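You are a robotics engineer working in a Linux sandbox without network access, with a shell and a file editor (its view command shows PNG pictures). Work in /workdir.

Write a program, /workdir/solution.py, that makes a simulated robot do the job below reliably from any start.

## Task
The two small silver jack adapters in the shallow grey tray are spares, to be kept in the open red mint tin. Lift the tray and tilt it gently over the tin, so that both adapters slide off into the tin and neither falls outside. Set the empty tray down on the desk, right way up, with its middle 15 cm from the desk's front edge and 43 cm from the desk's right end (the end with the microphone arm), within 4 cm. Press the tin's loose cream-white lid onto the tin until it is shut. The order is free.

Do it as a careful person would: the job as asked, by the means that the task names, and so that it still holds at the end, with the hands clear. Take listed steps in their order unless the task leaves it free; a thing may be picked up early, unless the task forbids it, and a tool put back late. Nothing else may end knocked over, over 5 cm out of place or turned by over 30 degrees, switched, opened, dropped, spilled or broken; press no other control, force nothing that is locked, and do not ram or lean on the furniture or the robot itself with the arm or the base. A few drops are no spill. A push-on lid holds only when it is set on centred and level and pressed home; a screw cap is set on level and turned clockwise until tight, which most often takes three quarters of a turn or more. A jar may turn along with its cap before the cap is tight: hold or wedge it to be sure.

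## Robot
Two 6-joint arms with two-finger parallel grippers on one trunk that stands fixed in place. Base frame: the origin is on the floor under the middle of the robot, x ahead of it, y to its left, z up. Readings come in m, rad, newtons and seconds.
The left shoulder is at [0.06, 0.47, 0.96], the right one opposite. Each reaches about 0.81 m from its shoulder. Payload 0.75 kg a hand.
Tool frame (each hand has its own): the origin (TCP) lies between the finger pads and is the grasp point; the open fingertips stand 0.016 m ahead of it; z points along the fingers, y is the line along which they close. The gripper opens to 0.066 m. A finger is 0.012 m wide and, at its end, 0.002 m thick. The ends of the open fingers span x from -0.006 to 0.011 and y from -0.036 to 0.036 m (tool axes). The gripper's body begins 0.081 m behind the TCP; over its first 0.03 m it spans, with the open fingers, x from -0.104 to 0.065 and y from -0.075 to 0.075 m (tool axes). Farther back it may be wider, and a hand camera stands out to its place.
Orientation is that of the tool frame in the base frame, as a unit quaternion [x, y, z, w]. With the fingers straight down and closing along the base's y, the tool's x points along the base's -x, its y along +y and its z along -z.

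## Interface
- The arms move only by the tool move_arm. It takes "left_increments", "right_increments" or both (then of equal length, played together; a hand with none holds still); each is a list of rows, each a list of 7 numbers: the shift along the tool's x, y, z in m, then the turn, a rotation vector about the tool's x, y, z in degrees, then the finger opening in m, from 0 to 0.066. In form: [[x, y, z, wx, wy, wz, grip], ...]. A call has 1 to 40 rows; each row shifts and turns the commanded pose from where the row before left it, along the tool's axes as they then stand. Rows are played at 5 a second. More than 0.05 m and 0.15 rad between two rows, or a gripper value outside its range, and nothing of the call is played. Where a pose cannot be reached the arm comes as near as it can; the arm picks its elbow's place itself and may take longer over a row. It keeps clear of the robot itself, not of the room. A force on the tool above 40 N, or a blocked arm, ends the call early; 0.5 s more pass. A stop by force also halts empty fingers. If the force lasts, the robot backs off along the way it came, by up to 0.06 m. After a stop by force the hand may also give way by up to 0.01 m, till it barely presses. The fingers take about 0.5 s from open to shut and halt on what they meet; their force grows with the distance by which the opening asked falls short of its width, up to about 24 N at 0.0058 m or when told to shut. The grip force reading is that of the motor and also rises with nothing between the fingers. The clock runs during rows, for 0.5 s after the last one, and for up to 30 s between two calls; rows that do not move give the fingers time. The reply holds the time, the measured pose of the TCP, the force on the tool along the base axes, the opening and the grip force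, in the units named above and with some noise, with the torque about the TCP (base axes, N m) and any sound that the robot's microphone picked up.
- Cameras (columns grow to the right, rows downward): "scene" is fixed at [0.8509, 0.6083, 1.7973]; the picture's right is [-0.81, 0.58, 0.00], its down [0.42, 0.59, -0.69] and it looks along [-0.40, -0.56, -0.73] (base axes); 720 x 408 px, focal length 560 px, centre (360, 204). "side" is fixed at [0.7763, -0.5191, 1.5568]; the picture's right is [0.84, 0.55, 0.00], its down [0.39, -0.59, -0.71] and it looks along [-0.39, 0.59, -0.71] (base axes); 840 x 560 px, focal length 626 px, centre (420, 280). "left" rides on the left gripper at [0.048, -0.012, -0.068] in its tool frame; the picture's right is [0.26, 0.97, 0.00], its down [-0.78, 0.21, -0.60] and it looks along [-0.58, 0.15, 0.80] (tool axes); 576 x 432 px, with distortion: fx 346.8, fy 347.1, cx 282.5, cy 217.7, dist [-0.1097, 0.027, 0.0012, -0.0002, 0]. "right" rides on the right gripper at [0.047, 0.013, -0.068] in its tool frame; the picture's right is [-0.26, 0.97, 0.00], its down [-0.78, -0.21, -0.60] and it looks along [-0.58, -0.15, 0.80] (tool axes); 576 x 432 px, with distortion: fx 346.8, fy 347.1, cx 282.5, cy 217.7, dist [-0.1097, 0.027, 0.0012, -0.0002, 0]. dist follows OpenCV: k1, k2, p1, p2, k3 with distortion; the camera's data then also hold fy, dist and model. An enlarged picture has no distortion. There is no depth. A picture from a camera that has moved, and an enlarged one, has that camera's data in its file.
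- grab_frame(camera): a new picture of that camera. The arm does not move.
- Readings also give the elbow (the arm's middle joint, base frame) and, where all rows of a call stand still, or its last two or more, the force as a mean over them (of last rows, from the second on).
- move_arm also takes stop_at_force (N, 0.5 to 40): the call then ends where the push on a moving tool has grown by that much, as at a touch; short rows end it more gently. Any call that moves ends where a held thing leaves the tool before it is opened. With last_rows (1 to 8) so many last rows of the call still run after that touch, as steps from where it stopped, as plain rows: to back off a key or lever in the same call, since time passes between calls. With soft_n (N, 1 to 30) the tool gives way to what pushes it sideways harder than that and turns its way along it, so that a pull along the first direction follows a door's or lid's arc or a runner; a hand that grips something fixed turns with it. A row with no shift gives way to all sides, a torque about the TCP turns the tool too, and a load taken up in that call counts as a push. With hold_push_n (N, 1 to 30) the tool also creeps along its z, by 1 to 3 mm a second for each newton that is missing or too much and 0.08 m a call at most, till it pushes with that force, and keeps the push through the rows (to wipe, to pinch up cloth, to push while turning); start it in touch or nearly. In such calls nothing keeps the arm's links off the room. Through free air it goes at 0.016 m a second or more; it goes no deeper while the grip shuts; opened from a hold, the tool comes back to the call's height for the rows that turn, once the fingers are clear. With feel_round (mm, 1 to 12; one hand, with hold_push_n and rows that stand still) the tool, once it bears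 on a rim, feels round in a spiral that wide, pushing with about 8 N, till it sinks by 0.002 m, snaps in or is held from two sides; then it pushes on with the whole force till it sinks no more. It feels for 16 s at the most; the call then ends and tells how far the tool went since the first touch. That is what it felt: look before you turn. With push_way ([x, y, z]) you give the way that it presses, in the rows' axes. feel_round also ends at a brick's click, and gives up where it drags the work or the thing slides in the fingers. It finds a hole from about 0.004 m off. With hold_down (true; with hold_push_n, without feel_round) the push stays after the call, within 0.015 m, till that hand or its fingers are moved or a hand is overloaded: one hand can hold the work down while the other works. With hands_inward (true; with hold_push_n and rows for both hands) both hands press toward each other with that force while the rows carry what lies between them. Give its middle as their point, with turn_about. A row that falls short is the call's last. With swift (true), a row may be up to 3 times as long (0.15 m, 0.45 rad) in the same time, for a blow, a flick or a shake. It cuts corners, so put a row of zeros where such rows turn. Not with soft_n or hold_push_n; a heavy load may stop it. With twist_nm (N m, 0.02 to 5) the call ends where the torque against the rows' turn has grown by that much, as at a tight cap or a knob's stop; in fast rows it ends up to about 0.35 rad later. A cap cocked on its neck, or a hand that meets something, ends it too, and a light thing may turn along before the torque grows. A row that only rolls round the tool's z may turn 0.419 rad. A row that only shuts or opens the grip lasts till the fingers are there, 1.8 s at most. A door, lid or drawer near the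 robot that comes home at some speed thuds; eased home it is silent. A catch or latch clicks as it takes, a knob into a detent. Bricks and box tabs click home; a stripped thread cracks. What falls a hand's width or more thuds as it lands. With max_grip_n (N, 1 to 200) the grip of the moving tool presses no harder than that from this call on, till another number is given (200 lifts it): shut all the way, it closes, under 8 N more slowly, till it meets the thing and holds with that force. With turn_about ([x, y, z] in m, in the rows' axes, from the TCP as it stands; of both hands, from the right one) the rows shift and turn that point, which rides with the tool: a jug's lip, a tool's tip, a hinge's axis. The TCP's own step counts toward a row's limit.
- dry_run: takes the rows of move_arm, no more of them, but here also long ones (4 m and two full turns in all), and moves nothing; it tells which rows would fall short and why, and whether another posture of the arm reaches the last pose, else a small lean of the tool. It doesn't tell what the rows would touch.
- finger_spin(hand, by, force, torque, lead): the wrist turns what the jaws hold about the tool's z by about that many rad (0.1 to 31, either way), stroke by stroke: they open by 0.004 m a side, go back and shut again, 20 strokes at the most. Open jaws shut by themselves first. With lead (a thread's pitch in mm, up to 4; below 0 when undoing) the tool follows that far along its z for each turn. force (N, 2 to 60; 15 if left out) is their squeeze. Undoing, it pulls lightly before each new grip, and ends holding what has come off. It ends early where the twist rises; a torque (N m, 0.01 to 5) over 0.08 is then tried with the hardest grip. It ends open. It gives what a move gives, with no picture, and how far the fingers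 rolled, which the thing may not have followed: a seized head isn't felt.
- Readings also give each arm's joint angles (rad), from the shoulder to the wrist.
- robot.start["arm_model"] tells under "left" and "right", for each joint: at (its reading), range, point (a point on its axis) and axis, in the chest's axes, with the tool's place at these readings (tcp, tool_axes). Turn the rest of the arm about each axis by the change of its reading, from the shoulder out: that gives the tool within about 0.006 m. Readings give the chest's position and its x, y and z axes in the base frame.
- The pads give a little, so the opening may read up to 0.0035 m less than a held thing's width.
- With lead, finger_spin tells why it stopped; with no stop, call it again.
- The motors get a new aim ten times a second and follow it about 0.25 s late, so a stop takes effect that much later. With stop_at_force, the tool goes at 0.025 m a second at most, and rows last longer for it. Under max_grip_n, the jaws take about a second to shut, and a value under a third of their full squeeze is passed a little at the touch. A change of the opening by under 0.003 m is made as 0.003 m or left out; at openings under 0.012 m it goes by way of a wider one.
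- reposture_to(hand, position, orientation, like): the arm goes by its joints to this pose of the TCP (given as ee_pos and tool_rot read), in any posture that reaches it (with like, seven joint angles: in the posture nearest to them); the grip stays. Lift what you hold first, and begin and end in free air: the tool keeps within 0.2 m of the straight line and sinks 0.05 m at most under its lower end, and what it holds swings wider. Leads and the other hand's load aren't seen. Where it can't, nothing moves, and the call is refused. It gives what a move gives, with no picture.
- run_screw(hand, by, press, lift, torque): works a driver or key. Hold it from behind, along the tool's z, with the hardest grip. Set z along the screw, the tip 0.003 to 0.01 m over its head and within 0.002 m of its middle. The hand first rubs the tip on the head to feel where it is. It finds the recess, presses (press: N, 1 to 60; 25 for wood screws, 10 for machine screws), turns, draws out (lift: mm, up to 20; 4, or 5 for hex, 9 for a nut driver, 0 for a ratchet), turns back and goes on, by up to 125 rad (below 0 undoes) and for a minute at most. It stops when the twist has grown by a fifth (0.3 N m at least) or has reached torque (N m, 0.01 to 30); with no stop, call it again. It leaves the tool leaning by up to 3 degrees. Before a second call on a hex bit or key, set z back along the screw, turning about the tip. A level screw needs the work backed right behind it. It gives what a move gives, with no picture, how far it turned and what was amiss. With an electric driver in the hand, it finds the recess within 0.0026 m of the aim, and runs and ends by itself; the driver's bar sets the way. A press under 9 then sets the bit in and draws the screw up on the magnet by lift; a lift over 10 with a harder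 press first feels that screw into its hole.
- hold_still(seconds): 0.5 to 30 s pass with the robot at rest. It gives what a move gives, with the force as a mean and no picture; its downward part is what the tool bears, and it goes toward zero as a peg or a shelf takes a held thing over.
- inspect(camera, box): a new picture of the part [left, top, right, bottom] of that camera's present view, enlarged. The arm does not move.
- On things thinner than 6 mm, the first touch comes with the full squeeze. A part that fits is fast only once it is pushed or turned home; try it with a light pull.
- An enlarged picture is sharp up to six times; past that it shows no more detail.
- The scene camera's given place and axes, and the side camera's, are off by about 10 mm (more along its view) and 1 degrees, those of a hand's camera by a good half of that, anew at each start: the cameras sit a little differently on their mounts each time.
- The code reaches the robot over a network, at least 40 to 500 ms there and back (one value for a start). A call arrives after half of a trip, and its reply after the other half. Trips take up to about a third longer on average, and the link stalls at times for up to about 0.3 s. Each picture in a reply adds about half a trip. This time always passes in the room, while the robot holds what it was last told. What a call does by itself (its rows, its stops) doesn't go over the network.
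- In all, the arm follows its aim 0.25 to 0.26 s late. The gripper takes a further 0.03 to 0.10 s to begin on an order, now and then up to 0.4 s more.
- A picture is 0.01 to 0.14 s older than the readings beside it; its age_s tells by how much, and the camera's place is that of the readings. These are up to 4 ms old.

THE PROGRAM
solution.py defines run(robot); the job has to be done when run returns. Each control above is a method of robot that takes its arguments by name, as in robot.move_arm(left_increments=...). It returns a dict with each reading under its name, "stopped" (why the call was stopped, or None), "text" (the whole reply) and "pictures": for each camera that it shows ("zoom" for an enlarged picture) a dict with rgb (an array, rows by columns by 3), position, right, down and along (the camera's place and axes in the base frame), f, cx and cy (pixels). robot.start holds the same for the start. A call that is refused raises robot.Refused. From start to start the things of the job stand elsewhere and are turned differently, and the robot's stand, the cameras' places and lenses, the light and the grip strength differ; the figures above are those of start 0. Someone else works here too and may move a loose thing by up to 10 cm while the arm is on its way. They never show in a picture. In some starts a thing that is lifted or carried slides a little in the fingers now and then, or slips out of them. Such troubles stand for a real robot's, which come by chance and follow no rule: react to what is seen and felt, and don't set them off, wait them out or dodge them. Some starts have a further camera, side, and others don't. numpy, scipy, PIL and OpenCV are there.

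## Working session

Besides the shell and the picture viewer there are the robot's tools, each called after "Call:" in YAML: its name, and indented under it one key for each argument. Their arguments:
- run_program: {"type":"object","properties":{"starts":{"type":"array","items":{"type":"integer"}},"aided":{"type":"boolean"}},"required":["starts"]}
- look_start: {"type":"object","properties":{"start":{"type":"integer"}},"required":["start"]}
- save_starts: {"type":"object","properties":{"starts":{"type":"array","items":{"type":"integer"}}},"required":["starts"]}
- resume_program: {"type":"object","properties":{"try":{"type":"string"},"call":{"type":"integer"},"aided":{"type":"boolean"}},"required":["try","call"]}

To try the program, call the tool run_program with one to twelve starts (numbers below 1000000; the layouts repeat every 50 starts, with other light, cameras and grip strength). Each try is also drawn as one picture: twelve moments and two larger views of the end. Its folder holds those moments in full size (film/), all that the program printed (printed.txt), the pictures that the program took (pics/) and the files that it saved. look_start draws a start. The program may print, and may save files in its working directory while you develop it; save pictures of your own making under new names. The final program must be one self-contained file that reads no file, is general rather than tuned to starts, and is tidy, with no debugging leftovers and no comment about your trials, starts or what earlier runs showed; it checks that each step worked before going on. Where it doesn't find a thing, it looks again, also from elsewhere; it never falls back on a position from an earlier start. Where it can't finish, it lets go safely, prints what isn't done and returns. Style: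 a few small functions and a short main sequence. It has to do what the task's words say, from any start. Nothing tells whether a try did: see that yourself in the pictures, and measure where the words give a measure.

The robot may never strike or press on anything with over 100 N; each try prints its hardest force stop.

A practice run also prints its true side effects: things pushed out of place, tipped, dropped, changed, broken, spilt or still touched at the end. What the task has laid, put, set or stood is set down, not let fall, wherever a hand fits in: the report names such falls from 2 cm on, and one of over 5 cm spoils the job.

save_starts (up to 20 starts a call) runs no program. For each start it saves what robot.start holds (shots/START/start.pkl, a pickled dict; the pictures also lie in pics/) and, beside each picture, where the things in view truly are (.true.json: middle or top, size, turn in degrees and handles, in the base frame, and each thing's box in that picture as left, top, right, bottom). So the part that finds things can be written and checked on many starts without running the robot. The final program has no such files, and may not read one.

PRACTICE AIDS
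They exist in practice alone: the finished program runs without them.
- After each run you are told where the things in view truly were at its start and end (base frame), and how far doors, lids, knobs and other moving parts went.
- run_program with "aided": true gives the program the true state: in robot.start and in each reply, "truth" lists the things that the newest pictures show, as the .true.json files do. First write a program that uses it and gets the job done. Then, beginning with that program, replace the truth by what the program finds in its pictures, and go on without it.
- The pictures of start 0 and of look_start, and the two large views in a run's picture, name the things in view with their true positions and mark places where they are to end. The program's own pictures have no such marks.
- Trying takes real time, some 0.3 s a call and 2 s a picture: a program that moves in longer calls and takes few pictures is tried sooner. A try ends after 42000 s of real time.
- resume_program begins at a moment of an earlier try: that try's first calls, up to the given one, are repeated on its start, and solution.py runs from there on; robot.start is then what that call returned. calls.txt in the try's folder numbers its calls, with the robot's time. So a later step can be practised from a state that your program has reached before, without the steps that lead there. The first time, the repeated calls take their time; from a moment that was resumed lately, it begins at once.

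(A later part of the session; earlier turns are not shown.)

```bash
cd /workdir; mkdir -p v; cat > sheet.py <<'E'
import sys,cv2,numpy as np
def sheet(files,out,cols,scale=1.0,labels=None):
    ims=[cv2.imread(f) if isinstance(f,str) else f for f in files]
    ims=[cv2.resize(i,None,fx=scale,fy=scale,interpolation=cv2.INTER_AREA if scale<1 else cv2.INTER_CUBIC) for i in ims]
    h=max(i.shape[0] for i in ims); w=max(i.shape[1] for i in ims)
    rows=(len(ims)+cols-1)//cols
    S=np.zeros((rows*h,cols*w,3),np.uint8)
    for k,i in enumerate(ims):
        r,c=divmod(k,cols); S[r*h:r*h+i.shape[0],c*w:c*w+i.shape[1]]=i
        l=labels[k] if labels else (files[k][-28:] if isinstance(files[k],str) else str(k))
        cv2.putText(S,l,(c*w+3,r*h+14),0,0.45,(0,0,0),3);cv2.putText(S,l,(c*w+3,r*h+14),0,0.45,(0,255,255),1)
    cv2.imwrite(out,S)
if __name__=='__main__':
    sheet(sys.argv[4:],sys.argv[1],int(sys.argv[2]),float(sys.argv[3]))
E
python3 sheet.py v/scene.png 3 0.8 shots/{1,2,3,7,10,12,15,20,29,31,35,38}/pics/000_scene.png; python3 sheet.py v/hands.png 4 0.75 shots/{1,2,3,10,15,29}/pics/000_{right,left}.png
```

```text
(no output)
```

View /workdir/v/scene.png

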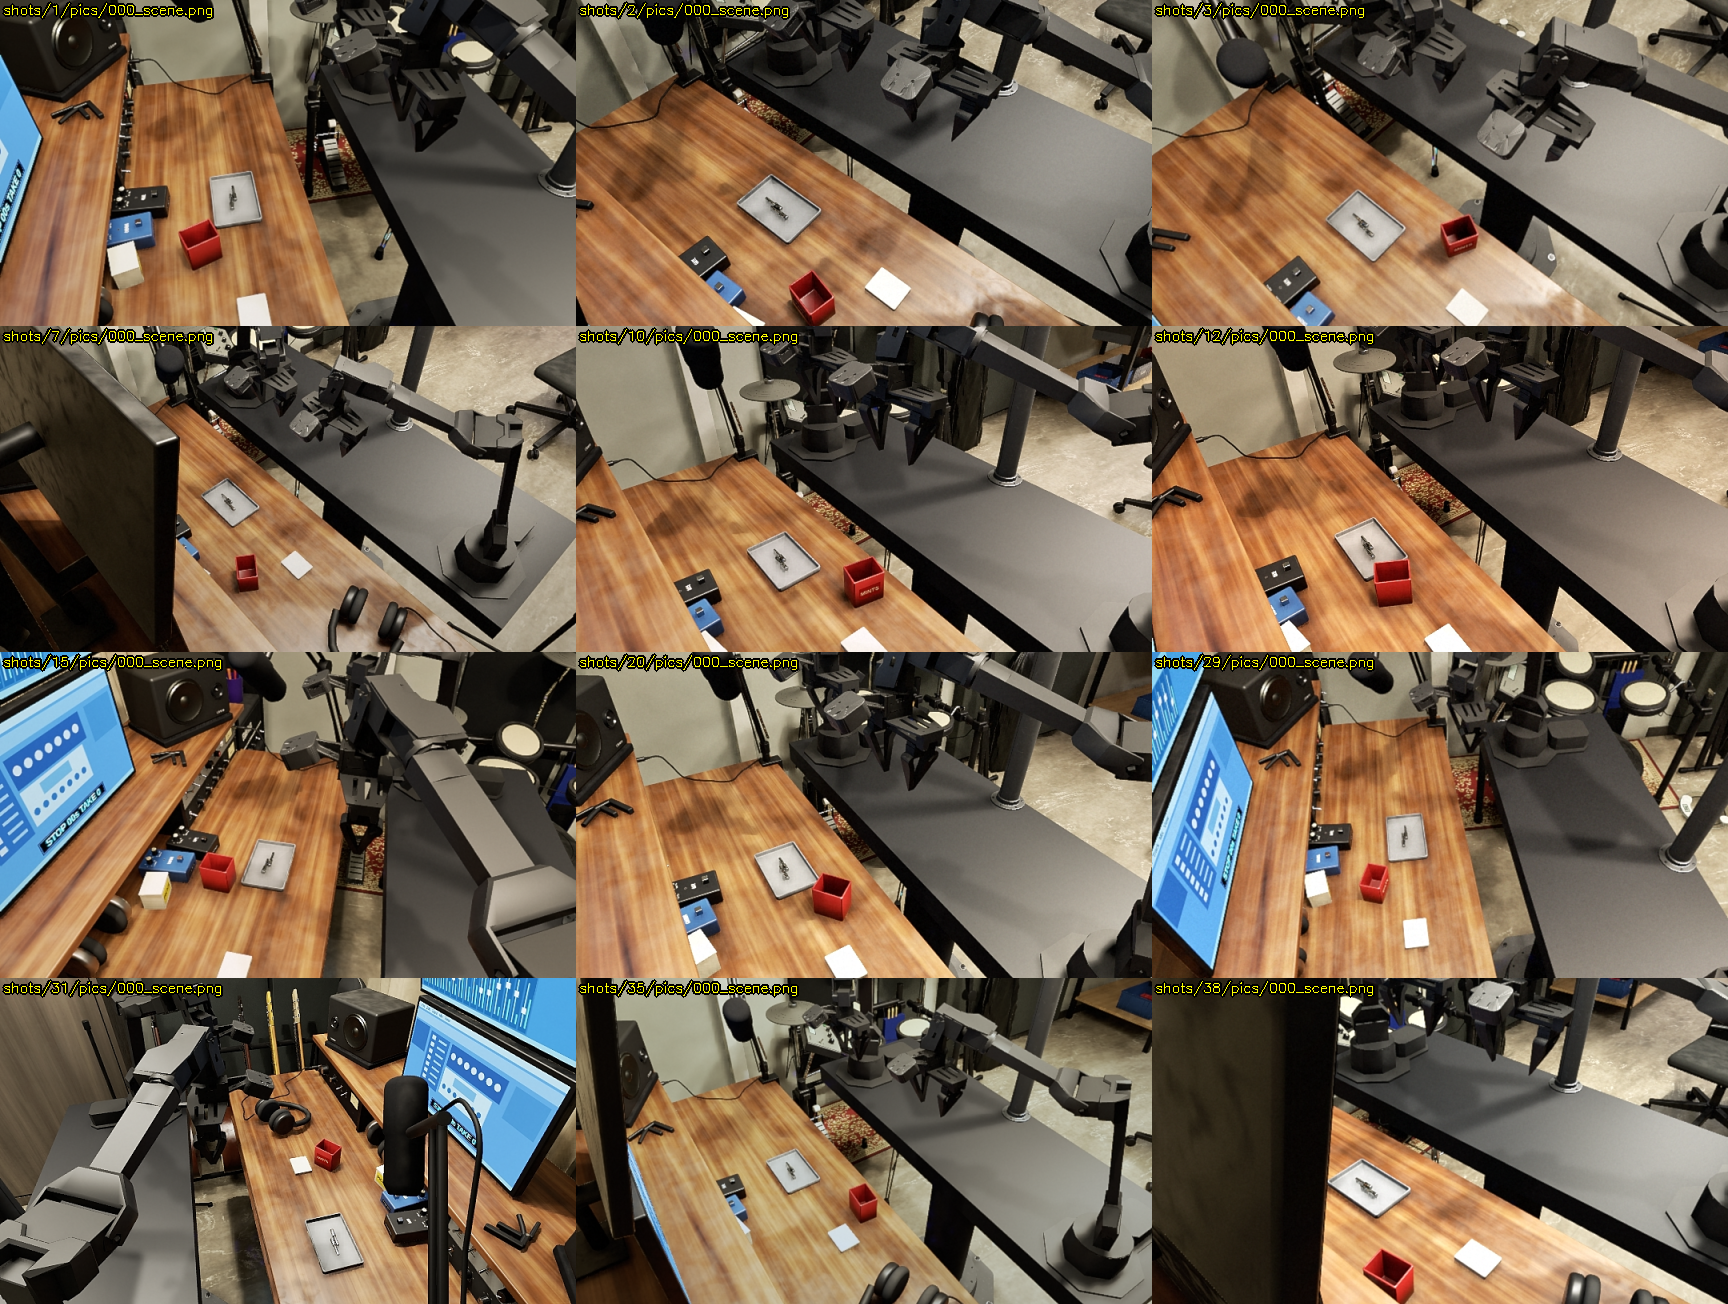

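View /workdir/v/hands.png

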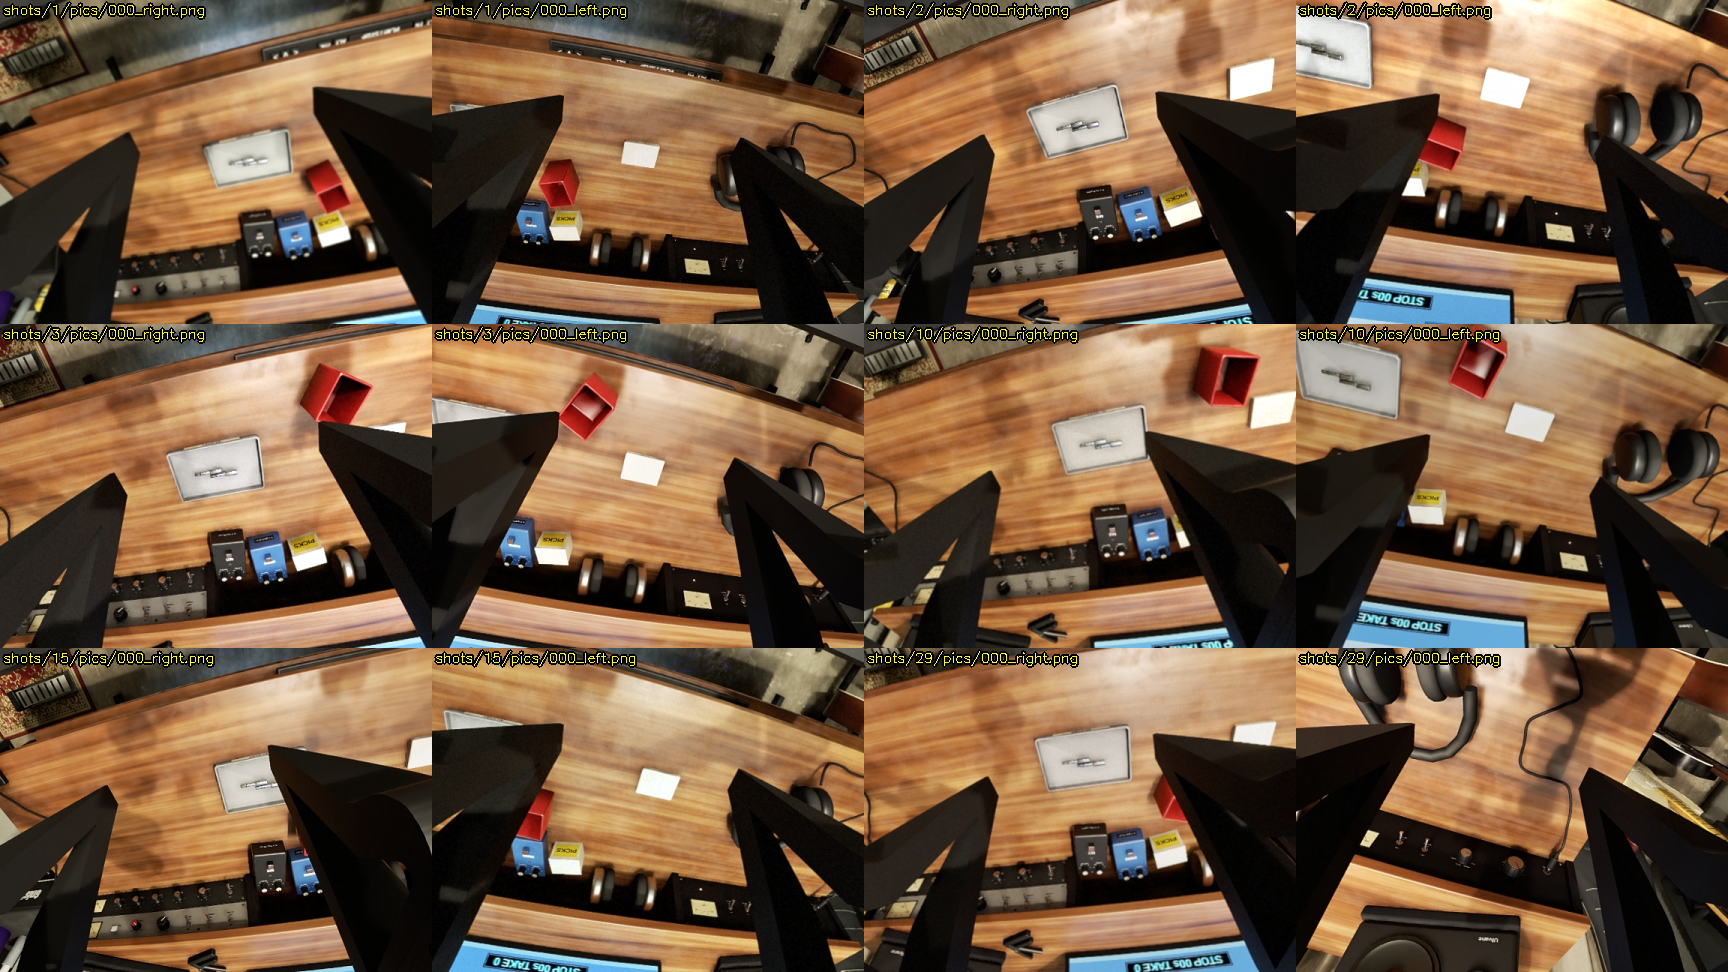

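```bash
cd /workdir; python3 -c "
import pickle,os,numpy as np
for s in range(40):
    if not os.path.exists(f'shots/{s}/start.pkl'): continue
    d=pickle.load(open(f'shots/{s}/start.pkl','rb'))
    print(s,d['left_ee_pos'],d['left_tool_rot'],d['right_ee_pos'],d['right_tool_rot'],'sc',d['pictures']['scene']['position'],d['pictures']['scene']['f'],'sd',d['pictures']['side']['position'],d['pictures']['side']['f'], d['pictures']['left']['f'],d['pictures']['left']['rgb'].shape,d['pictures']['scene']['rgb'].shape)
"; python3 sheet.py v/side.png 3 0.7 shots/{1,2,3,7,10,12,15,20,31}/pics/000_side.png
```

```text
0 [0.2733, 0.0992, 1.1266] [0.0, 1.0, 0.005, -0.002] [0.2648, -0.1174, 1.1265] [-0.001, 1.0, -0.004, -0.003] sc [0.8509 0.6083 1.7973] 560.5 sd [ 0.7763 -0.5191  1.5568] 626.1 346.8 (432, 576, 3) (408, 720, 3)
1 [0.265, 0.1188, 1.1567] [0.0, 1.0, 0.005, -0.002] [0.2571, -0.1339, 1.1274] [0.0, 1.0, -0.003, -0.002] sc [0.5164 0.53   1.5099] 541.3 sd [ 0.3424 -0.601   1.5102] 633.6 346.8 (432, 576, 3) (408, 720, 3)
2 [0.2789, 0.0818, 1.1249] [0.0, 1.0, 0.006, -0.004] [0.2588, -0.1301, 1.1265] [0.0, 1.0, -0.004, -0.004] sc [0.7093 0.2767 1.5782] 560.5 sd [ 0.8605 -0.6171  1.8333] 769.3 346.8 (432, 576, 3) (408, 720, 3)
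3 [0.271, 0.1051, 1.1263] [0.0, 1.0, 0.005, -0.003] [0.27, -0.1059, 1.1265] [0.0, 1.0, -0.005, -0.002] sc [0.6534 0.2473 1.6731] 534.4 sd [ 0.8767 -0.3501  1.9585] 769.3 346.8 (432, 576, 3) (408, 720, 3)
4 [0.2844, 0.0572, 1.125] [0.001, 1.0, 0.006, -0.004] [0.2613, -0.1243, 1.1265] [-0.001, 1.0, -0.004, -0.003] sc [0.3312 0.5335 1.4576] 555.2 sd [ 0.7946 -0.4976  1.4574] 650.5 346.8 (432, 576, 3) (408, 720, 3)
5 [0.2717, 0.1029, 1.1257] [0.0, 1.0, 0.006, -0.003] [0.312, -0.1681, 1.1262] [0.0, 1.0, -0.005, -0.004] sc [0.6937 0.5323 1.9126] 560.5 sd [ 0.7486 -0.4244  1.6167] 632.1 346.8 (432, 576, 3) (408, 720, 3)
6 [0.2733, 0.0969, 1.1257] [0.001, 1.0, 0.005, -0.004] [0.3051, -0.1806, 1.1274] [-0.001, 1.0, -0.004, -0.002] sc [0.5964 0.3306 1.6293] 560.5 sd [ 0.8588 -0.5579  1.9087] 769.3 346.8 (432, 576, 3) (408, 720, 3)
7 [0.269, 0.1093, 1.1264] [0.0, 1.0, 0.005, -0.002] [0.2761, -0.0855, 1.126] [-0.003, 1.0, -0.005, -0.002] sc [0.8185 0.561  1.835 ] 560.5 sd [ 0.6925 -0.3102  1.6547] 683.6 346.8 (432, 576, 3) (408, 720, 3)
8 [0.2683, 0.1111, 1.1255] [0.0, 1.0, 0.006, -0.003] [0.2758, -0.09, 1.1254] [-0.001, 1.0, -0.005, -0.004] sc [0.6485 0.4958 1.4868] 560.5 sd [ 0.8699 -0.6911  1.779 ] 769.3 346.8 (432, 576, 3) (408, 720, 3)
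9 [0.2757, 0.0929, 1.1256] [0.0, 1.0, 0.006, -0.003] [0.2579, -0.1334, 1.1264] [0.0, 1.0, -0.005, -0.002] sc [0.7562 0.4882 1.9119] 560.5 sd [ 0.6511 -0.9544  1.6633] 769.3 346.8 (432, 576, 3) (408, 720, 3)
10 [0.2769, 0.0869, 1.1259] [0.002, 1.0, 0.004, -0.003] [0.2569, -0.1343, 1.1264] [-0.001, 1.0, -0.005, -0.004] sc [0.6656 0.5002 1.4238] 506.4 sd [ 0.7084 -0.3731  1.573 ] 569.5 346.8 (432, 576, 3) (408, 720, 3)
11 [0.2759, 0.0907, 1.1461] [0.001, 1.0, 0.007, -0.003] [0.2605, -0.1274, 1.1265] [0.0, 1.0, -0.004, -0.003] sc [ 0.735  -0.3277  1.6171] 414.2 sd [0.4068 0.4696 1.6214] 769.3 346.8 (432, 576, 3) (408, 720, 3)
12 [0.2713, 0.1026, 1.1259] [0.001, 1.0, 0.005, -0.003] [0.2613, -0.1261, 1.1264] [0.0, 1.0, -0.005, -0.003] sc [0.6769 0.5287 1.4597] 520.2 sd [ 0.2461 -0.6073  1.4604] 652.3 346.8 (432, 576, 3) (408, 720, 3)
13 [0.264, 0.1195, 1.1262] [0.001, 1.0, 0.005, -0.003] [0.2585, -0.1322, 1.1264] [0.0, 1.0, -0.004, -0.003] sc [0.701  0.3958 1.5774] 560.5 sd [ 0.3081 -0.5454  1.5779] 660.0 346.8 (432, 576, 3) (408, 720, 3)
14 [0.2621, 0.1242, 1.126] [0.001, 1.0, 0.005, -0.003] [0.2609, -0.1261, 1.1271] [0.0, 1.0, -0.003, -0.002] sc [0.5877 0.3816 1.6105] 560.5 sd [ 0.6998 -0.3859  1.6108] 652.6 346.8 (432, 576, 3) (408, 720, 3)
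15 [0.26, 0.1287, 1.1263] [0.001, 1.0, 0.005, -0.003] [0.2648, -0.1188, 1.1265] [0.0, 1.0, -0.004, -0.002] sc [0.2654 0.5648 1.5041] 492.5 sd [ 0.6891 -0.4253  1.5499] 695.6 346.8 (432, 576, 3) (408, 720, 3)
16 [0.2593, 0.131, 1.1261] [0.0, 1.0, 0.005, -0.003] [0.2654, -0.1164, 1.1262] [-0.001, 1.0, -0.005, -0.004] sc [0.7811 0.3884 1.428 ] 523.4 sd [ 0.2263 -0.6907  1.4285] 635.8 346.8 (432, 576, 3) (408, 720, 3)
17 [0.2753, 0.09, 1.1257] [0.002, 1.0, 0.005, -0.003] [0.3051, -0.18, 1.1273] [0.001, 1.0, -0.003, -0.001] sc [ 0.8362 -0.5719  1.4142] 453.1 sd [0.6651 0.5178 1.4135] 748.2 346.8 (432, 576, 3) (408, 720, 3)
18 [0.2756, 0.0904, 1.126] [0.0, 1.0, 0.005, -0.003] [0.264, -0.1203, 1.1268] [0.0, 1.0, -0.004, -0.003] sc [0.7419 0.2552 1.6424] 560.5 sd [0.1019 0.9106 1.5757] 769.3 346.8 (432, 576, 3) (408, 720, 3)
19 [0.2577, 0.1335, 1.1268] [0.0, 1.0, 0.004, -0.002] [0.3107, -0.1692, 1.1274] [-0.002, 1.0, -0.003, -0.004] sc [ 0.6945 -0.3211  1.6481] 411.7 sd [0.5859 0.3544 1.6475] 769.3 346.8 (432, 576, 3) (408, 720, 3)
20 [0.2624, 0.1239, 1.1261] [0.001, 1.0, 0.007, -0.002] [0.2683, -0.1097, 1.1255] [-0.001, 1.0, -0.005, -0.004] sc [0.58   0.5626 1.4508] 502.5 sd [ 0.8672 -0.7187  1.6415] 769.3 346.8 (432, 576, 3) (408, 720, 3)
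21 [0.2762, 0.0896, 1.1261] [0.001, 1.0, 0.005, -0.003] [0.3097, -0.1731, 1.127] [-0.001, 1.0, -0.004, -0.002] sc [0.8518 0.4162 1.4095] 560.3 sd [ 0.8521 -0.4953  1.3876] 649.7 346.8 (432, 576, 3) (408, 720, 3)
22 [0.2622, 0.1249, 1.126] [0.0, 1.0, 0.006, -0.004] [0.3112, -0.1694, 1.1271] [0.0, 1.0, -0.004, -0.003] sc [ 0.6776 -0.6085  1.9021] 560.5 sd [0.4491 0.407  1.6146] 769.3 346.8 (432, 576, 3) (408, 720, 3)
23 [0.3035, 0.1827, 1.1265] [0.001, 1.0, 0.004, -0.004] [0.266, -0.1166, 1.1515] [-0.001, 1.0, -0.006, -0.004] sc [ 1.0034 -0.7393  1.6118] 560.5 sd [0.6583 0.5455 1.4291] 759.7 346.8 (432, 576, 3) (408, 720, 3)
24 [0.3121, 0.1682, 1.1263] [0.0, 1.0, 0.005, -0.003] [0.2602, -0.1285, 1.1261] [0.0, 1.0, -0.005, -0.003] sc [ 0.7151 -0.4337  1.566 ] 447.7 sd [0.8438 0.3707 1.4357] 755.0 346.8 (432, 576, 3) (408, 720, 3)
25 [0.2828, 0.0649, 1.1252] [0.002, 1.0, 0.005, -0.003] [0.3068, -0.1779, 1.1271] [-0.001, 1.0, -0.004, -0.002] sc [ 0.7127 -0.6344  1.4471] 443.3 sd [0.7855 0.3199 1.5574] 769.3 346.8 (432, 576, 3) (408, 720, 3)
26 [0.2662, 0.1163, 1.1257] [0.001, 1.0, 0.005, -0.003] [0.2653, -0.118, 1.1262] [0.0, 1.0, -0.005, -0.003] sc [0.6636 0.5345 1.425 ] 502.6 sd [ 0.1982 -0.6993  1.4257] 665.2 346.8 (432, 576, 3) (408, 720, 3)
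27 [0.2744, 0.0959, 1.1264] [0.0, 1.0, 0.005, -0.003] [0.2716, -0.102, 1.1258] [-0.001, 1.0, -0.005, -0.003] sc [ 0.954  -0.6291  1.7514] 560.5 sd [0.6829 0.2615 1.6406] 769.3 346.8 (432, 576, 3) (408, 720, 3)
28 [0.2613, 0.127, 1.1268] [0.0, 1.0, 0.005, -0.003] [0.2701, -0.1062, 1.1263] [-0.001, 1.0, -0.005, -0.003] sc [0.6611 0.3459 1.6521] 530.6 sd [ 0.3755 -0.4941  1.6529] 610.1 346.8 (432, 576, 3) (408, 720, 3)
29 [0.3967, 0.4707, 1.1226] [0.0, 1.0, -0.001, -0.005] [0.3047, -0.1807, 1.1271] [-0.002, 1.0, -0.003, -0.003] sc [0.4413 0.5787 1.7433] 560.5 sd [0.9705 0.5479 1.4665] 769.3 346.8 (432, 576, 3) (408, 720, 3)
30 [0.2708, 0.1037, 1.1255] [0.001, 1.0, 0.006, -0.004] [0.2686, -0.1083, 1.1263] [-0.001, 1.0, -0.004, -0.003] sc [0.7545 0.432  1.4251] 560.5 sd [ 0.7051 -0.3877  1.5716] 636.0 346.8 (432, 576, 3) (408, 720, 3)
31 [0.2708, 0.1049, 1.1259] [0.0, 1.0, 0.005, -0.003] [0.2603, -0.1279, 1.1265] [0.0, 1.0, -0.004, -0.002] sc [ 0.2723 -0.6395  1.536 ] 435.8 sd [0.791  0.3717 1.5348] 761.3 346.8 (432, 576, 3) (408, 720, 3)
32 [0.2711, 0.1044, 1.1261] [0.001, 1.0, 0.004, -0.005] [0.27, -0.1062, 1.1266] [-0.001, 1.0, -0.005, -0.003] sc [ 0.7607 -0.4131  1.5844] 408.2 sd [0.7885 0.436  1.4667] 705.0 346.8 (432, 576, 3) (408, 720, 3)
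33 [0.2939, 0.1986, 1.1271] [0.0, 1.0, 0.004, -0.003] [0.2798, -0.0778, 1.1254] [-0.001, 1.0, -0.005, -0.004] sc [ 0.8248 -0.6683  1.7702] 560.5 sd [0.4413 0.7935 1.7992] 769.3 346.8 (432, 576, 3) (408, 720, 3)
35 [0.2692, 0.1088, 1.126] [0.001, 1.0, 0.005, -0.003] [0.2999, -0.1885, 1.1269] [0.0, 1.0, -0.004, -0.003] sc [0.8262 0.7    1.7052] 560.5 sd [ 0.8141 -0.3549  1.6067] 555.5 346.8 (432, 576, 3) (408, 720, 3)
36 [0.2603, 0.1283, 1.1271] [0.0, 1.0, 0.004, -0.003] [0.2781, -0.0834, 1.1257] [-0.001, 1.0, -0.005, -0.003] sc [ 0.9127 -0.3904  1.9267] 560.5 sd [0.6874 0.3341 1.6406] 763.9 346.8 (432, 576, 3) (408, 720, 3)
37 [0.3133, 0.1651, 1.1261] [0.001, 1.0, 0.004, -0.003] [0.2806, -0.074, 1.1249] [0.0, 1.0, -0.006, -0.003] sc [0.451  0.6428 1.385 ] 494.5 sd [ 0.286  -0.6472  1.3856] 622.1 346.8 (432, 576, 3) (408, 720, 3)
38 [0.2722, 0.1009, 1.1261] [0.001, 1.0, 0.004, -0.003] [0.2633, -0.1205, 1.1266] [0.003, 1.0, -0.004, -0.003] sc [0.8053 0.4174 1.4273] 560.5 sd [0.3485 0.9037 1.6155] 769.3 346.8 (432, 576, 3) (408, 720, 3)
39 [0.2767, 0.0891, 1.1252] [0.0, 1.0, 0.007, -0.004] [0.2592, -0.1312, 1.1262] [0.0, 1.0, -0.005, -0.002] sc [0.6437 0.3782 1.5693] 560.5 sd [ 0.7077 -0.3824  1.5698] 600.0 346.8 (432, 576, 3) (408, 720, 3)
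```

View /workdir/v/side.png

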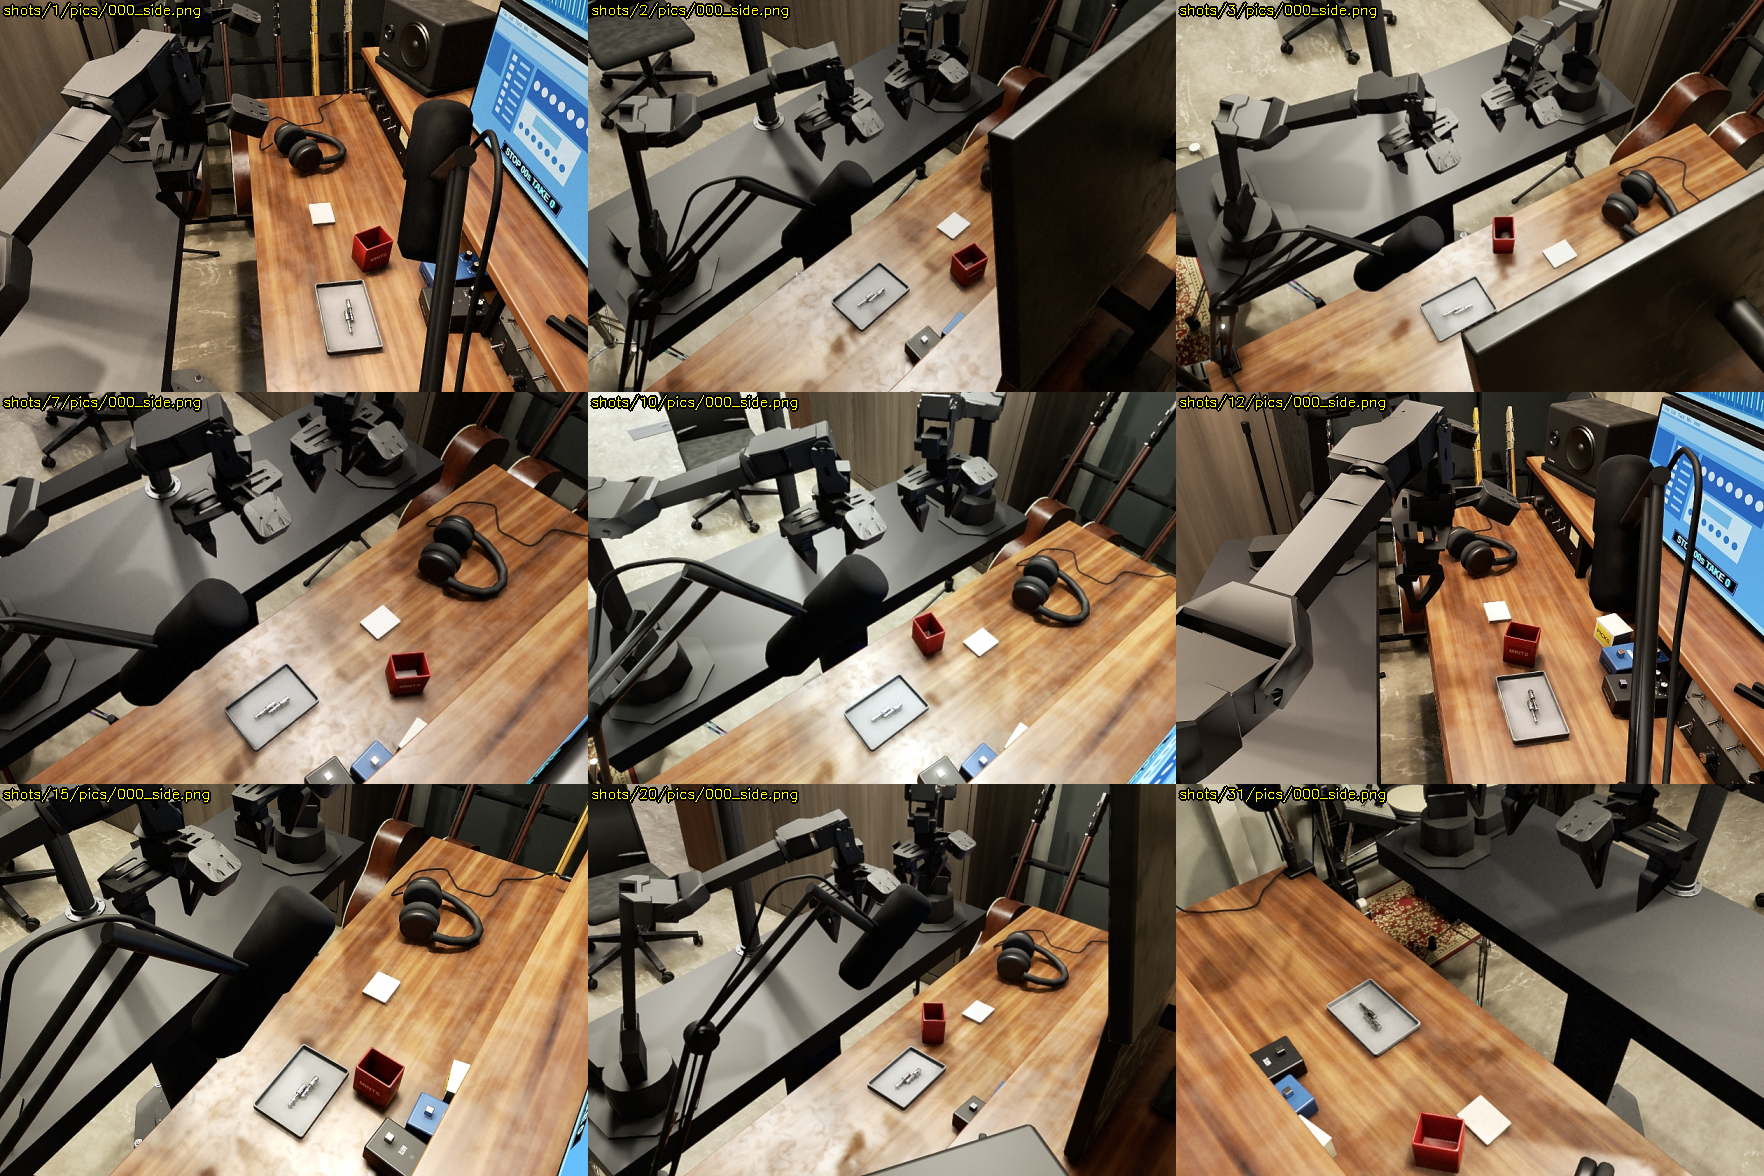

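```bash
cd /workdir; cat > solution.py <<'E'
import numpy as np, time, pickle
from scipy.spatial.transform import Rotation as Rot
def pose(r,h):
    T=np.eye(4);T[:3,3]=r[h+'_ee_pos'];T[:3,:3]=Rot.from_quat(r[h+'_tool_rot']).as_matrix();return T
def rows(A,B,g,v=0.02,w=0.1):
    rv=Rot.from_matrix(A[:3,:3].T@B[:3,:3]).as_rotvec()
    n=int(max(1,np.ceil(max(np.linalg.norm(B[:3,3]-A[:3,3])/v,np.linalg.norm(rv)/w))))
    out=[];R=A[:3,:3]
    for i in range(n):
        out.append([*(R.T@(B[:3,3]-A[:3,3])/n),*np.degrees(rv/n),g]);R=R@Rot.from_rotvec(rv/n).as_matrix()
    return [[float(x) for x in r] for r in out]
def down(p,yaw=0,lean=0):
    T=np.eye(4);T[:3,3]=p
    T[:3,:3]=Rot.from_euler('z',yaw,degrees=True).as_matrix()@Rot.from_euler('y',-lean,degrees=True).as_matrix()@np.diag([-1,1,-1.]);return T
def run(robot):
    r=robot.start
    print([k for k in dir(robot) if not k.startswith('_')])
    cmd={h:pose(r,h) for h in('left','right')}
    def go(h,T,g=0.066):
        nonlocal r
        t=time.time()
        r=robot.move_arm(**{h+'_increments':rows(cmd[h],T,g)});cmd[h]=T
        P=pose(r,h)
        print(h,'err mm',np.round(1000*(P[:3,3]-T[:3,3]),1),'deg',np.round(Rot.from_matrix(P[:3,:3]@T[:3,:3].T).as_rotvec(degrees=True),2),r['stopped'],list(r['pictures']),round(time.time()-t,1),r['time_s'],r[h+'_contact_force'])
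    print(robot.dry_run(right_increments=rows(cmd['right'],down([0.45,-0.18,0.9],0,20),0.066)))
    go('right',down([0.42,-0.18,0.9],0,20))
    print(r['text']); print(r.keys())
    r=robot.move_arm(right_increments=[[0,0,0,0,0,0,0.066]]*3);print(r['right_ee_pos'])
    r=robot.move_arm(right_increments=[[0,0,0,0,0,0,0.066]]*3);print(r['right_ee_pos'])
    t=time.time();z=robot.inspect(camera='right',box=[150,50,450,275]);print(time.time()-t,z['text'],{k:(v.shape if k=='rgb' else v) for k,v in z['pictures']['zoom'].items()})
    go('right',down([0.44,-0.18,0.86],0,60))
    z=robot.inspect(camera='right',box=[150,50,450,275])
    go('left',down([0.45,0.1,0.9],0,20))
    z=robot.inspect(camera='left',box=[150,50,450,275])
    go('left',down([0.44,0.1,0.86],0,60))
    z=robot.inspect(camera='left',box=[150,50,450,275])
    go('left',down([0.54,0.07,0.95],-20,30))
    z=robot.inspect(camera='left',box=[150,50,450,275])
    t=time.time();z=robot.inspect(camera='scene',box=[240,205,330,280]);print(time.time()-t,z['text'],{k:(v.shape if k=='rgb' else v) for k,v in z['pictures']['zoom'].items()})
    z=robot.inspect(camera='side',box=[320,390,450,520])
    t=time.time();z=robot.grab_frame(camera='scene');print(time.time()-t,z['text'],z.keys())
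    print(z.get('truth'))
E
```

```text
(no output)
```

Call:
run_program:
  starts: [0]
  aided: true

```text
start 0: the program ran to its end; ended at 21 s after 16 calls; force stops 0; side effects: none; picture: runs/003_start0/film.png
truly, at the start (base frame, m): badge blank tray middle [0.5, -0.18, 0.807], turned -90.0 degrees; mint tin middle [0.623, 0.044, 0.835], turned 93.0 degrees; jack adapter middle [0.5, -0.196, 0.809], turned -90.0 degrees; jack adapter middle [0.509, -0.171, 0.809], turned -90.0 degrees; studio desk top [0.52, -0.01, 0.8], turned -90.0 degrees; microphone boom middle [0.522, -0.336, 1.223], turned to 45.0 degrees (shut -5.0, open 45.0); mint tin lid middle [0.5, 0.1, 0.806], turned -90.0 degrees; headphones middle [0.521, 0.344, 0.842], turned -70.0 degrees
truly, at the end (base frame, m): badge blank tray middle [0.5, -0.18, 0.807], turned -90.0 degrees; mint tin middle [0.623, 0.044, 0.835], turned 93.0 degrees; jack adapter middle [0.5, -0.196, 0.809], turned -90.0 degrees; jack adapter middle [0.509, -0.171, 0.809], turned -90.0 degrees; studio desk top [0.52, -0.01, 0.8], turned -90.0 degrees; mint tin lid middle [0.5, 0.1, 0.806], turned -90.0 degrees; right arrow key middle [0.367, -0.091, 0.678], slid to -0.0 (shut 0.0, open 0.002); down arrow key middle [0.367, -0.072, 0.678], slid to -0.0 (shut 0.0, open 0.002); gate pedal footswitch middle [0.666, -0.192, 0.847], slid to -0.0 (shut 0.0, open 0.004); pick box lid middle [0.72, -0.035, 0.849], turned -78.0 degrees; left arrow key middle [0.367, -0.052, 0.678], slid to -0.0 (shut 0.0, open 0.002); pick box middle [0.72, -0.035, 0.823], turned -78.0 degrees; chorus pedal footswitch middle [0.696, -0.118, 0.847], slid to -0.0 (shut 0.0, open 0.004); gate pedal middle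 [0.7, -0.195, 0.82], turned -95.0 degrees; right control key middle [0.367, 0.004, 0.678], slid to -0.0 (shut 0.0, open 0.002); headphones middle [0.829, 0.1, 0.842], turned -90.0 degrees
truly, parts that move: microphone boom turns from -5 (shut) to 45 (open) degrees: 45 at the start, 45 to 45 on the way, 45 at the end; right arrow key slides from 0 (shut) to 2 (open) mm: -0 at the start, -0 to -0 on the way, -0 at the end; gate pedal footswitch slides from 0 (shut) to 4 (open) mm: -0 at the start, -0 to -0 on the way, -0 at the end; down arrow key slides from 0 (shut) to 2 (open) mm: -0 at the start, -0 to -0 on the way, -0 at the end; left arrow key slides from 0 (shut) to 2 (open) mm: -0 at the start, -0 to -0 on the way, -0 at the end; chorus pedal footswitch slides from 0 (shut) to 4 (open) mm: -0 at the start, -0 to -0 on the way, -0 at the end; right control key slides from 0 (shut) to 2 (open) mm: -0 at the start, -0 to -0 on the way, -0 at the end; right alt key slides from 0 (shut) to 2 (open) mm: -0 at the start, -0 to -0 on the way, -0 at the end
', 'truth', 'pictures'])
[{'name': 'badge blank tray', 'centre': [0.5, -0.18, 0.807], 'size': [0.15, 0.1, 0.014], 'yaw': -90.0, 'tilt': 0, 'foot_top_z': [0.8, 0.814]}, {'name': 'mint tin', 'centre': [0.623, 0.044, 0.835], 'size': [0.065, 0.05, 0.07], 'yaw': 93.0, 'tilt': 0, 'foot_top_z': [0.8, 0.87]}, {'name': 'jack adapter', 'centre': [0.5, -0.196, 0.809], 'size': [0.046, 0.009, 0.01], 'yaw': -90.0, 'tilt': 1, 'foot_top_z': [0.803, 0.814]}, {'name': 'jack adapter', 'centre': [0.509, -0.171, 0.809], 'size': [0.046, 0.009, 0.01], 'yaw': -90.0, 'tilt': 1, 'foot_top_z': [0.803, 0.814]}, {'name': 'studio desk', 'top': [0.52, -0.01, 0.8], 'size': [1.36, 0.34], 'yaw': -90.0}, {'name': 'mint tin lid', 'centre': [0.5, 0.1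, 0.806], 'size': [0.068, 0.053, 0.012], 'yaw': -90.0, 'tilt': 0, 'foot_top_z': [0.8, 0.812]}, {'name': 'right arrow key', 'centre': [0.367, -0.091, 0.678], 'handles': [[0.367, -0.091, 0.681]], 'moves': 'slides', 'axis': [0.0, 0.0, -1.0], 'now': -0.0, 'shut_open': [0.0, 0.002]}, {'name': 'down arrow key', 'centre': [0.367, -0.072, 0.678], 'handles': [[0.367, -0.072, 0.681]], 'moves': 'slides', 'axis': [0.0, 0.0, -1.0], 'now': -0.0, 'shut_open': [0.0, 0.002]}, {'name': 'gate pedal footswitch', 'centre': [0.666, -0.192, 0.847], 'handles': [[0.666, -0.192, 0.853]], 'moves': 'slides', 'axis': [0.0, 0.0, -1.0], 'now': -0.0, 'shut_open': [0.0, 0.004]}, {'name': 'pick box lid', 'centre': [0.72, -0.035, 0.849], 'size': [0.063, 0.048, 0.004], 'yaw': -78.0, 'tilt': 0, 'foot_top_z': [0.847, 0.851]}, {'name': 'left arrow key', 'centre': [0.367, -0.052, 0.678], 'handles': [[0.367, -0.052, 0.681]], 'moves': 'slides', 'axis': [0.0, 0.0, -1.0], 'now': -0.0, 'shut_open': [0.0, 0.002]}, {'name': 'pick box', 'centre': [0.72, -0.035, 0.823], 'size': [0.06, 0.045, 0.047], 'yaw': -78.0, 'tilt': 0, 'foot_top_z': [0.8, 0.847]}, {'name': 'chorus pedal footswitch', 'centre': [0.696, -0.118, 0.847], 'handles': [[0.696, -0.118, 0.853]], 'moves': 'slides', 'axis': [0.0, 0.0, -1.0], 'now': -0.0, 'shut_open': [0.0, 0.004]}, {'name': 'gate pedal', 'centre': [0.7, -0.195, 0.82], 'size': [0.066, 0.115, 0.04], 'yaw': -95.0, 'tilt': 0, 'foot_top_z': [0.8, 0.84]}, {'name': 'right control key', 'centre': [0.367, 0.004, 0.678], 'handles': [[0.367, 0.004, 0.681]], 'moves': 'slides', 'axis': [0.0, 0.0, -1.0], 'now': -0.0, 'shut_open': [0.0, 0.002]}, {'name': 'headphones', 'centre': [0.829, 0.1, 0.842], 'size': [0.178, 0.194, 0.09], 'yaw': -90.0, 'tilt': 1, 'foot_top_z': [0.796, 0.889]}]
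```

```bash
cd /workdir; head -c 5000 runs/003_start0/printed.txt; ls runs/003_start0 runs/003_start0/pics; cat runs/003_start0/calls.txt | cut -c1-200
```

```text
['Refused', 'start']
{'stopped': None, 'text': 'every row is in reach', 'every row is in reach': '', 'truth': [{'name': 'badge blank tray', 'centre': [0.5, -0.18, 0.807], 'size': [0.15, 0.1, 0.014], 'yaw': -90.0, 'tilt': 0, 'foot_top_z': [0.8, 0.814]}, {'name': 'mint tin', 'centre': [0.623, 0.044, 0.835], 'size': [0.065, 0.05, 0.07], 'yaw': 93.0, 'tilt': 0, 'foot_top_z': [0.8, 0.87]}, {'name': 'jack adapter', 'centre': [0.5, -0.196, 0.809], 'size': [0.046, 0.009, 0.01], 'yaw': -90.0, 'tilt': 1, 'foot_top_z': [0.803, 0.814]}, {'name': 'jack adapter', 'centre': [0.509, -0.171, 0.809], 'size': [0.046, 0.009, 0.01], 'yaw': -90.0, 'tilt': 1, 'foot_top_z': [0.803, 0.814]}, {'name': 'studio desk', 'top': [0.52, -0.01, 0.8], 'size': [1.36, 0.34], 'yaw': -90.0}, {'name': 'microphone boom', 'centre': [0.522, -0.336, 1.223], 'handles': [[0.469, -0.479, 1.233]], 'moves': 'turns', 'axis': [0.94, -0.34, 0.0], 'pivot': [0.437, -0.567, 1.15], 'now': 45.0, 'shut_open': [-5.0, 45.0]}, {'name': 'mint tin lid', 'centre': [0.5, 0.1, 0.806], 'size': [0.068, 0.053, 0.012], 'yaw': -90.0, 'tilt': 0, 'foot_top_z': [0.8, 0.812]}, {'name': 'headphones', 'centre': [0.521, 0.344, 0.842], 'size': [0.178, 0.194, 0.09], 'yaw': -70.0, 'tilt': 1, 'foot_top_z': [0.796, 0.889]}], 'pictures': {}}
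right err mm [-1.6  2.6  7.8] deg [ 1.04 -0.17  0.07] None [] 3.7 4.1 [0.7, 2.7, 7.5]
time_s: 4.1
left_ee_pos: [0.2733, 0.0994, 1.1265]
left_tool_rot: [0.0, 1.0, 0.005, -0.002]
left_contact_force: [0.3, -0.8, 0.8]
left_moment: [0.0, -0.07, 0.01]
left_width: 0.066
left_gripper_force: 0.1
left_joint angles: [1.049, 0.302, 0.0, 0.937, -0.002, 1.913, 1.049]
left_elbow: [0.1329, 0.3431, 1.229]
right_ee_pos: [0.4184, -0.1774, 0.9078]
right_tool_rot: [0.001, 0.984, 0.009, 0.175]
right_contact_force: [0.7, 2.7, 7.5]
right_moment: [-0.26, 0.33, -0.15]
right_width: 0.066
right_gripper_force: 0.0
right_joint angles: [0.785, 0.286, 0.0, 1.754, -0.311, 0.86, 0.962]
right_elbow: [0.1602, -0.3698, 1.231]
right joints allow a turn about the tool's z of: [2.094, -4.014]
chest position: [0.0002, -0.0, 0.9602]
chest axes: [[1.0, 0.0, 0.0], [0.0, 1.0, 0.0], [0.0, 0.0, 1.0]]
dict_keys(['stopped', 'text', 'time_s', 'left_ee_pos', 'left_tool_rot', 'left_contact_force', 'left_moment', 'left_width', 'left_gripper_force', 'left_joint angles', 'left_elbow', 'right_ee_pos', 'right_tool_rot', 'right_contact_force', 'right_moment', 'right_width', 'right_gripper_force', 'right_joint angles', 'right_elbow', "right joints allow a turn about the tool's z of", 'chest position', 'chest axes', 'truth', 'pictures'])
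[0.4183, -0.1783, 0.9066]
[0.4182, -0.1786, 0.9061]
0.733259916305542 1.83 times; it has an f, cx and cy of its own {'position': array([ 0.3493, -0.1664,  0.9538]), 'right': array([0.239 , 0.9656, 0.1023]), 'down': array([ 0.5223, -0.2167,  0.8247]), 'along': array([ 0.8185, -0.1438, -0.5562]), 'f': 634.6, 'cx': 252.9, 'cy': 325.4, 'age_s': 0.094, 'rgb': (435, 576, 3)}
right err mm [2.1 2.5 7.9] deg [ 1.39  0.16 -0.12] None [] 2.5 9.7 [3.7, 2.8, 6.4]
left err mm [-2.4 -2.7  6.6] deg [-0.81  0.08 -0.03] None [] 4.1 13.9 [-0.4, 0.3, 6.4]
left err mm [ 1.9 -0.7  7.4] deg [-1.35  0.1   0.28] None [] 2.6 16.6 [2.4, -0.7, 5.1]
left err mm [-1.8 -0.6  2.5] deg [-0.4  -0.18 -0.  ] None [] 2.2 19.3 [-16.2, 15.8, -3.5]
0.7933919429779053 5.44 times; it has an f, cx and cy of its own {'position': array([0.8509, 0.6083, 1.7973]), 'right': array([-0.8135,  0.5816,  0.    ]), 'down': array([ 0.4218,  0.59  , -0.6885]), 'along': array([-0.4004, -0.5601, -0.7252]), 'f': 3049.0, 'cx': 768.0, 'cy': -5.4, 'age_s': 0.097, 'rgb': (408, 720, 3)}
0.9127101898193359 taken dict_keys(['stopped', 'text', 'taken', 'truth', 'pictures'])
[{'name': 'badge blank tray', 'centre': [0.5, -0.18, 0.807], 'size': [0.15, 0.1, 0.014], 'yaw': -90.0, 'tilt': 0, 'foot_top_z': [0.8, 0.814]}, {'name': 'mint tin', 'centre': [0.623, 0.044, 0.835], 'size': [0.065, 0.05, 0.07], 'yaw': 93.0, 'tilt': 0, 'foot_top_z': [0.8, 0.87]}, {'name': 'jack adapter', 'centre': [0.5, -0.196, 0.809], 'size': [0.046, 0.009, 0.01], 'yaw': -90.0, 'tilt': 1, 'foot_top_z': [0.803, 0.814]}, {'name': 'jack adapter', 'centre': [0.509, -0.171, 0.809], 'size': [0.046, 0.009, 0.01], 'yaw': -90.0, 'tilt': 1, 'foot_top_z': [0.803, 0.814]}, {'name': 'studio desk', 'top': [0.52, -0.01, 0.8], 'size': [1.36, 0.34], 'yaw': -90.0}, {'name': 'mint tin lid',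 'centre': [0.5, 0.1, 0.806], 'size': [0.068, 0.053, 0.012], 'yaw': -90.0, 'tilt': 0, 'foot_top_z': [0.8, 0.812]}, {'name': 'right arrow key', 'centre': [0.367, -0.091, 0.678], 'handles': [[0.367, -0.091, 0.681]], 'moves': 'slides', 'axis': [0.0, 0.0, -1.0], 'now': -0.0, 'shut_open': [0.0, 0.002]}, {'name': 'down arrow key', 'centre': [0.367, -0.072, 0.678], 'handles': [[0.367, -0.072, 0.681]], 'moves': 'slides', 'axis': [0.0, 0.0, -1.0], 'now': -0.0, 'shut_open': [0.0, 0.002]}, {'name': 'gate pedal footswitch', 'centre': [0.666, -0.192, 0.847], 'handles': [[0.666, -0.192, 0.853]], 'moves': 'slides', 'axis': runs/003_start0:
calls.txt
film
film.png
pics
printed.txt
solution.py

runs/003_start0/pics:
000_left.json
000_left.png
000_right.json
000_right.png
000_scene.json
000_scene.png
000_side.json
000_side.png
006_zoom.json
006_zoom.png
008_zoom.json
008_zoom.png
011_zoom.json
011_zoom.png
013_zoom.json
013_zoom.png
016_zoom.json
016_zoom.png
017_zoom.json
017_zoom.png
018_zoom.json
018_zoom.png
019_scene.json
019_scene.png
1 0.2 s dry_run
2 4.1 s move_arm
3 5.5 s move_arm
4 6.9 s move_arm
5 7.2 s inspect
6 9.7 s move_arm
7 10.0 s inspect
8 13.9 s move_arm
9 14.2 s inspect
10 16.6 s move_arm
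11 16.9 s inspect
12 19.3 s move_arm
13 19.6 s inspect
14 20.0 s inspect
15 20.4 s inspect
16 20.9 s grab_frame
```

```bash
cd /workdir; python3 sheet.py v/a.png 3 1.0 runs/003_start0/pics/{006,008,011,013,016,017,018}_zoom.png
```

```text
(no output)
```

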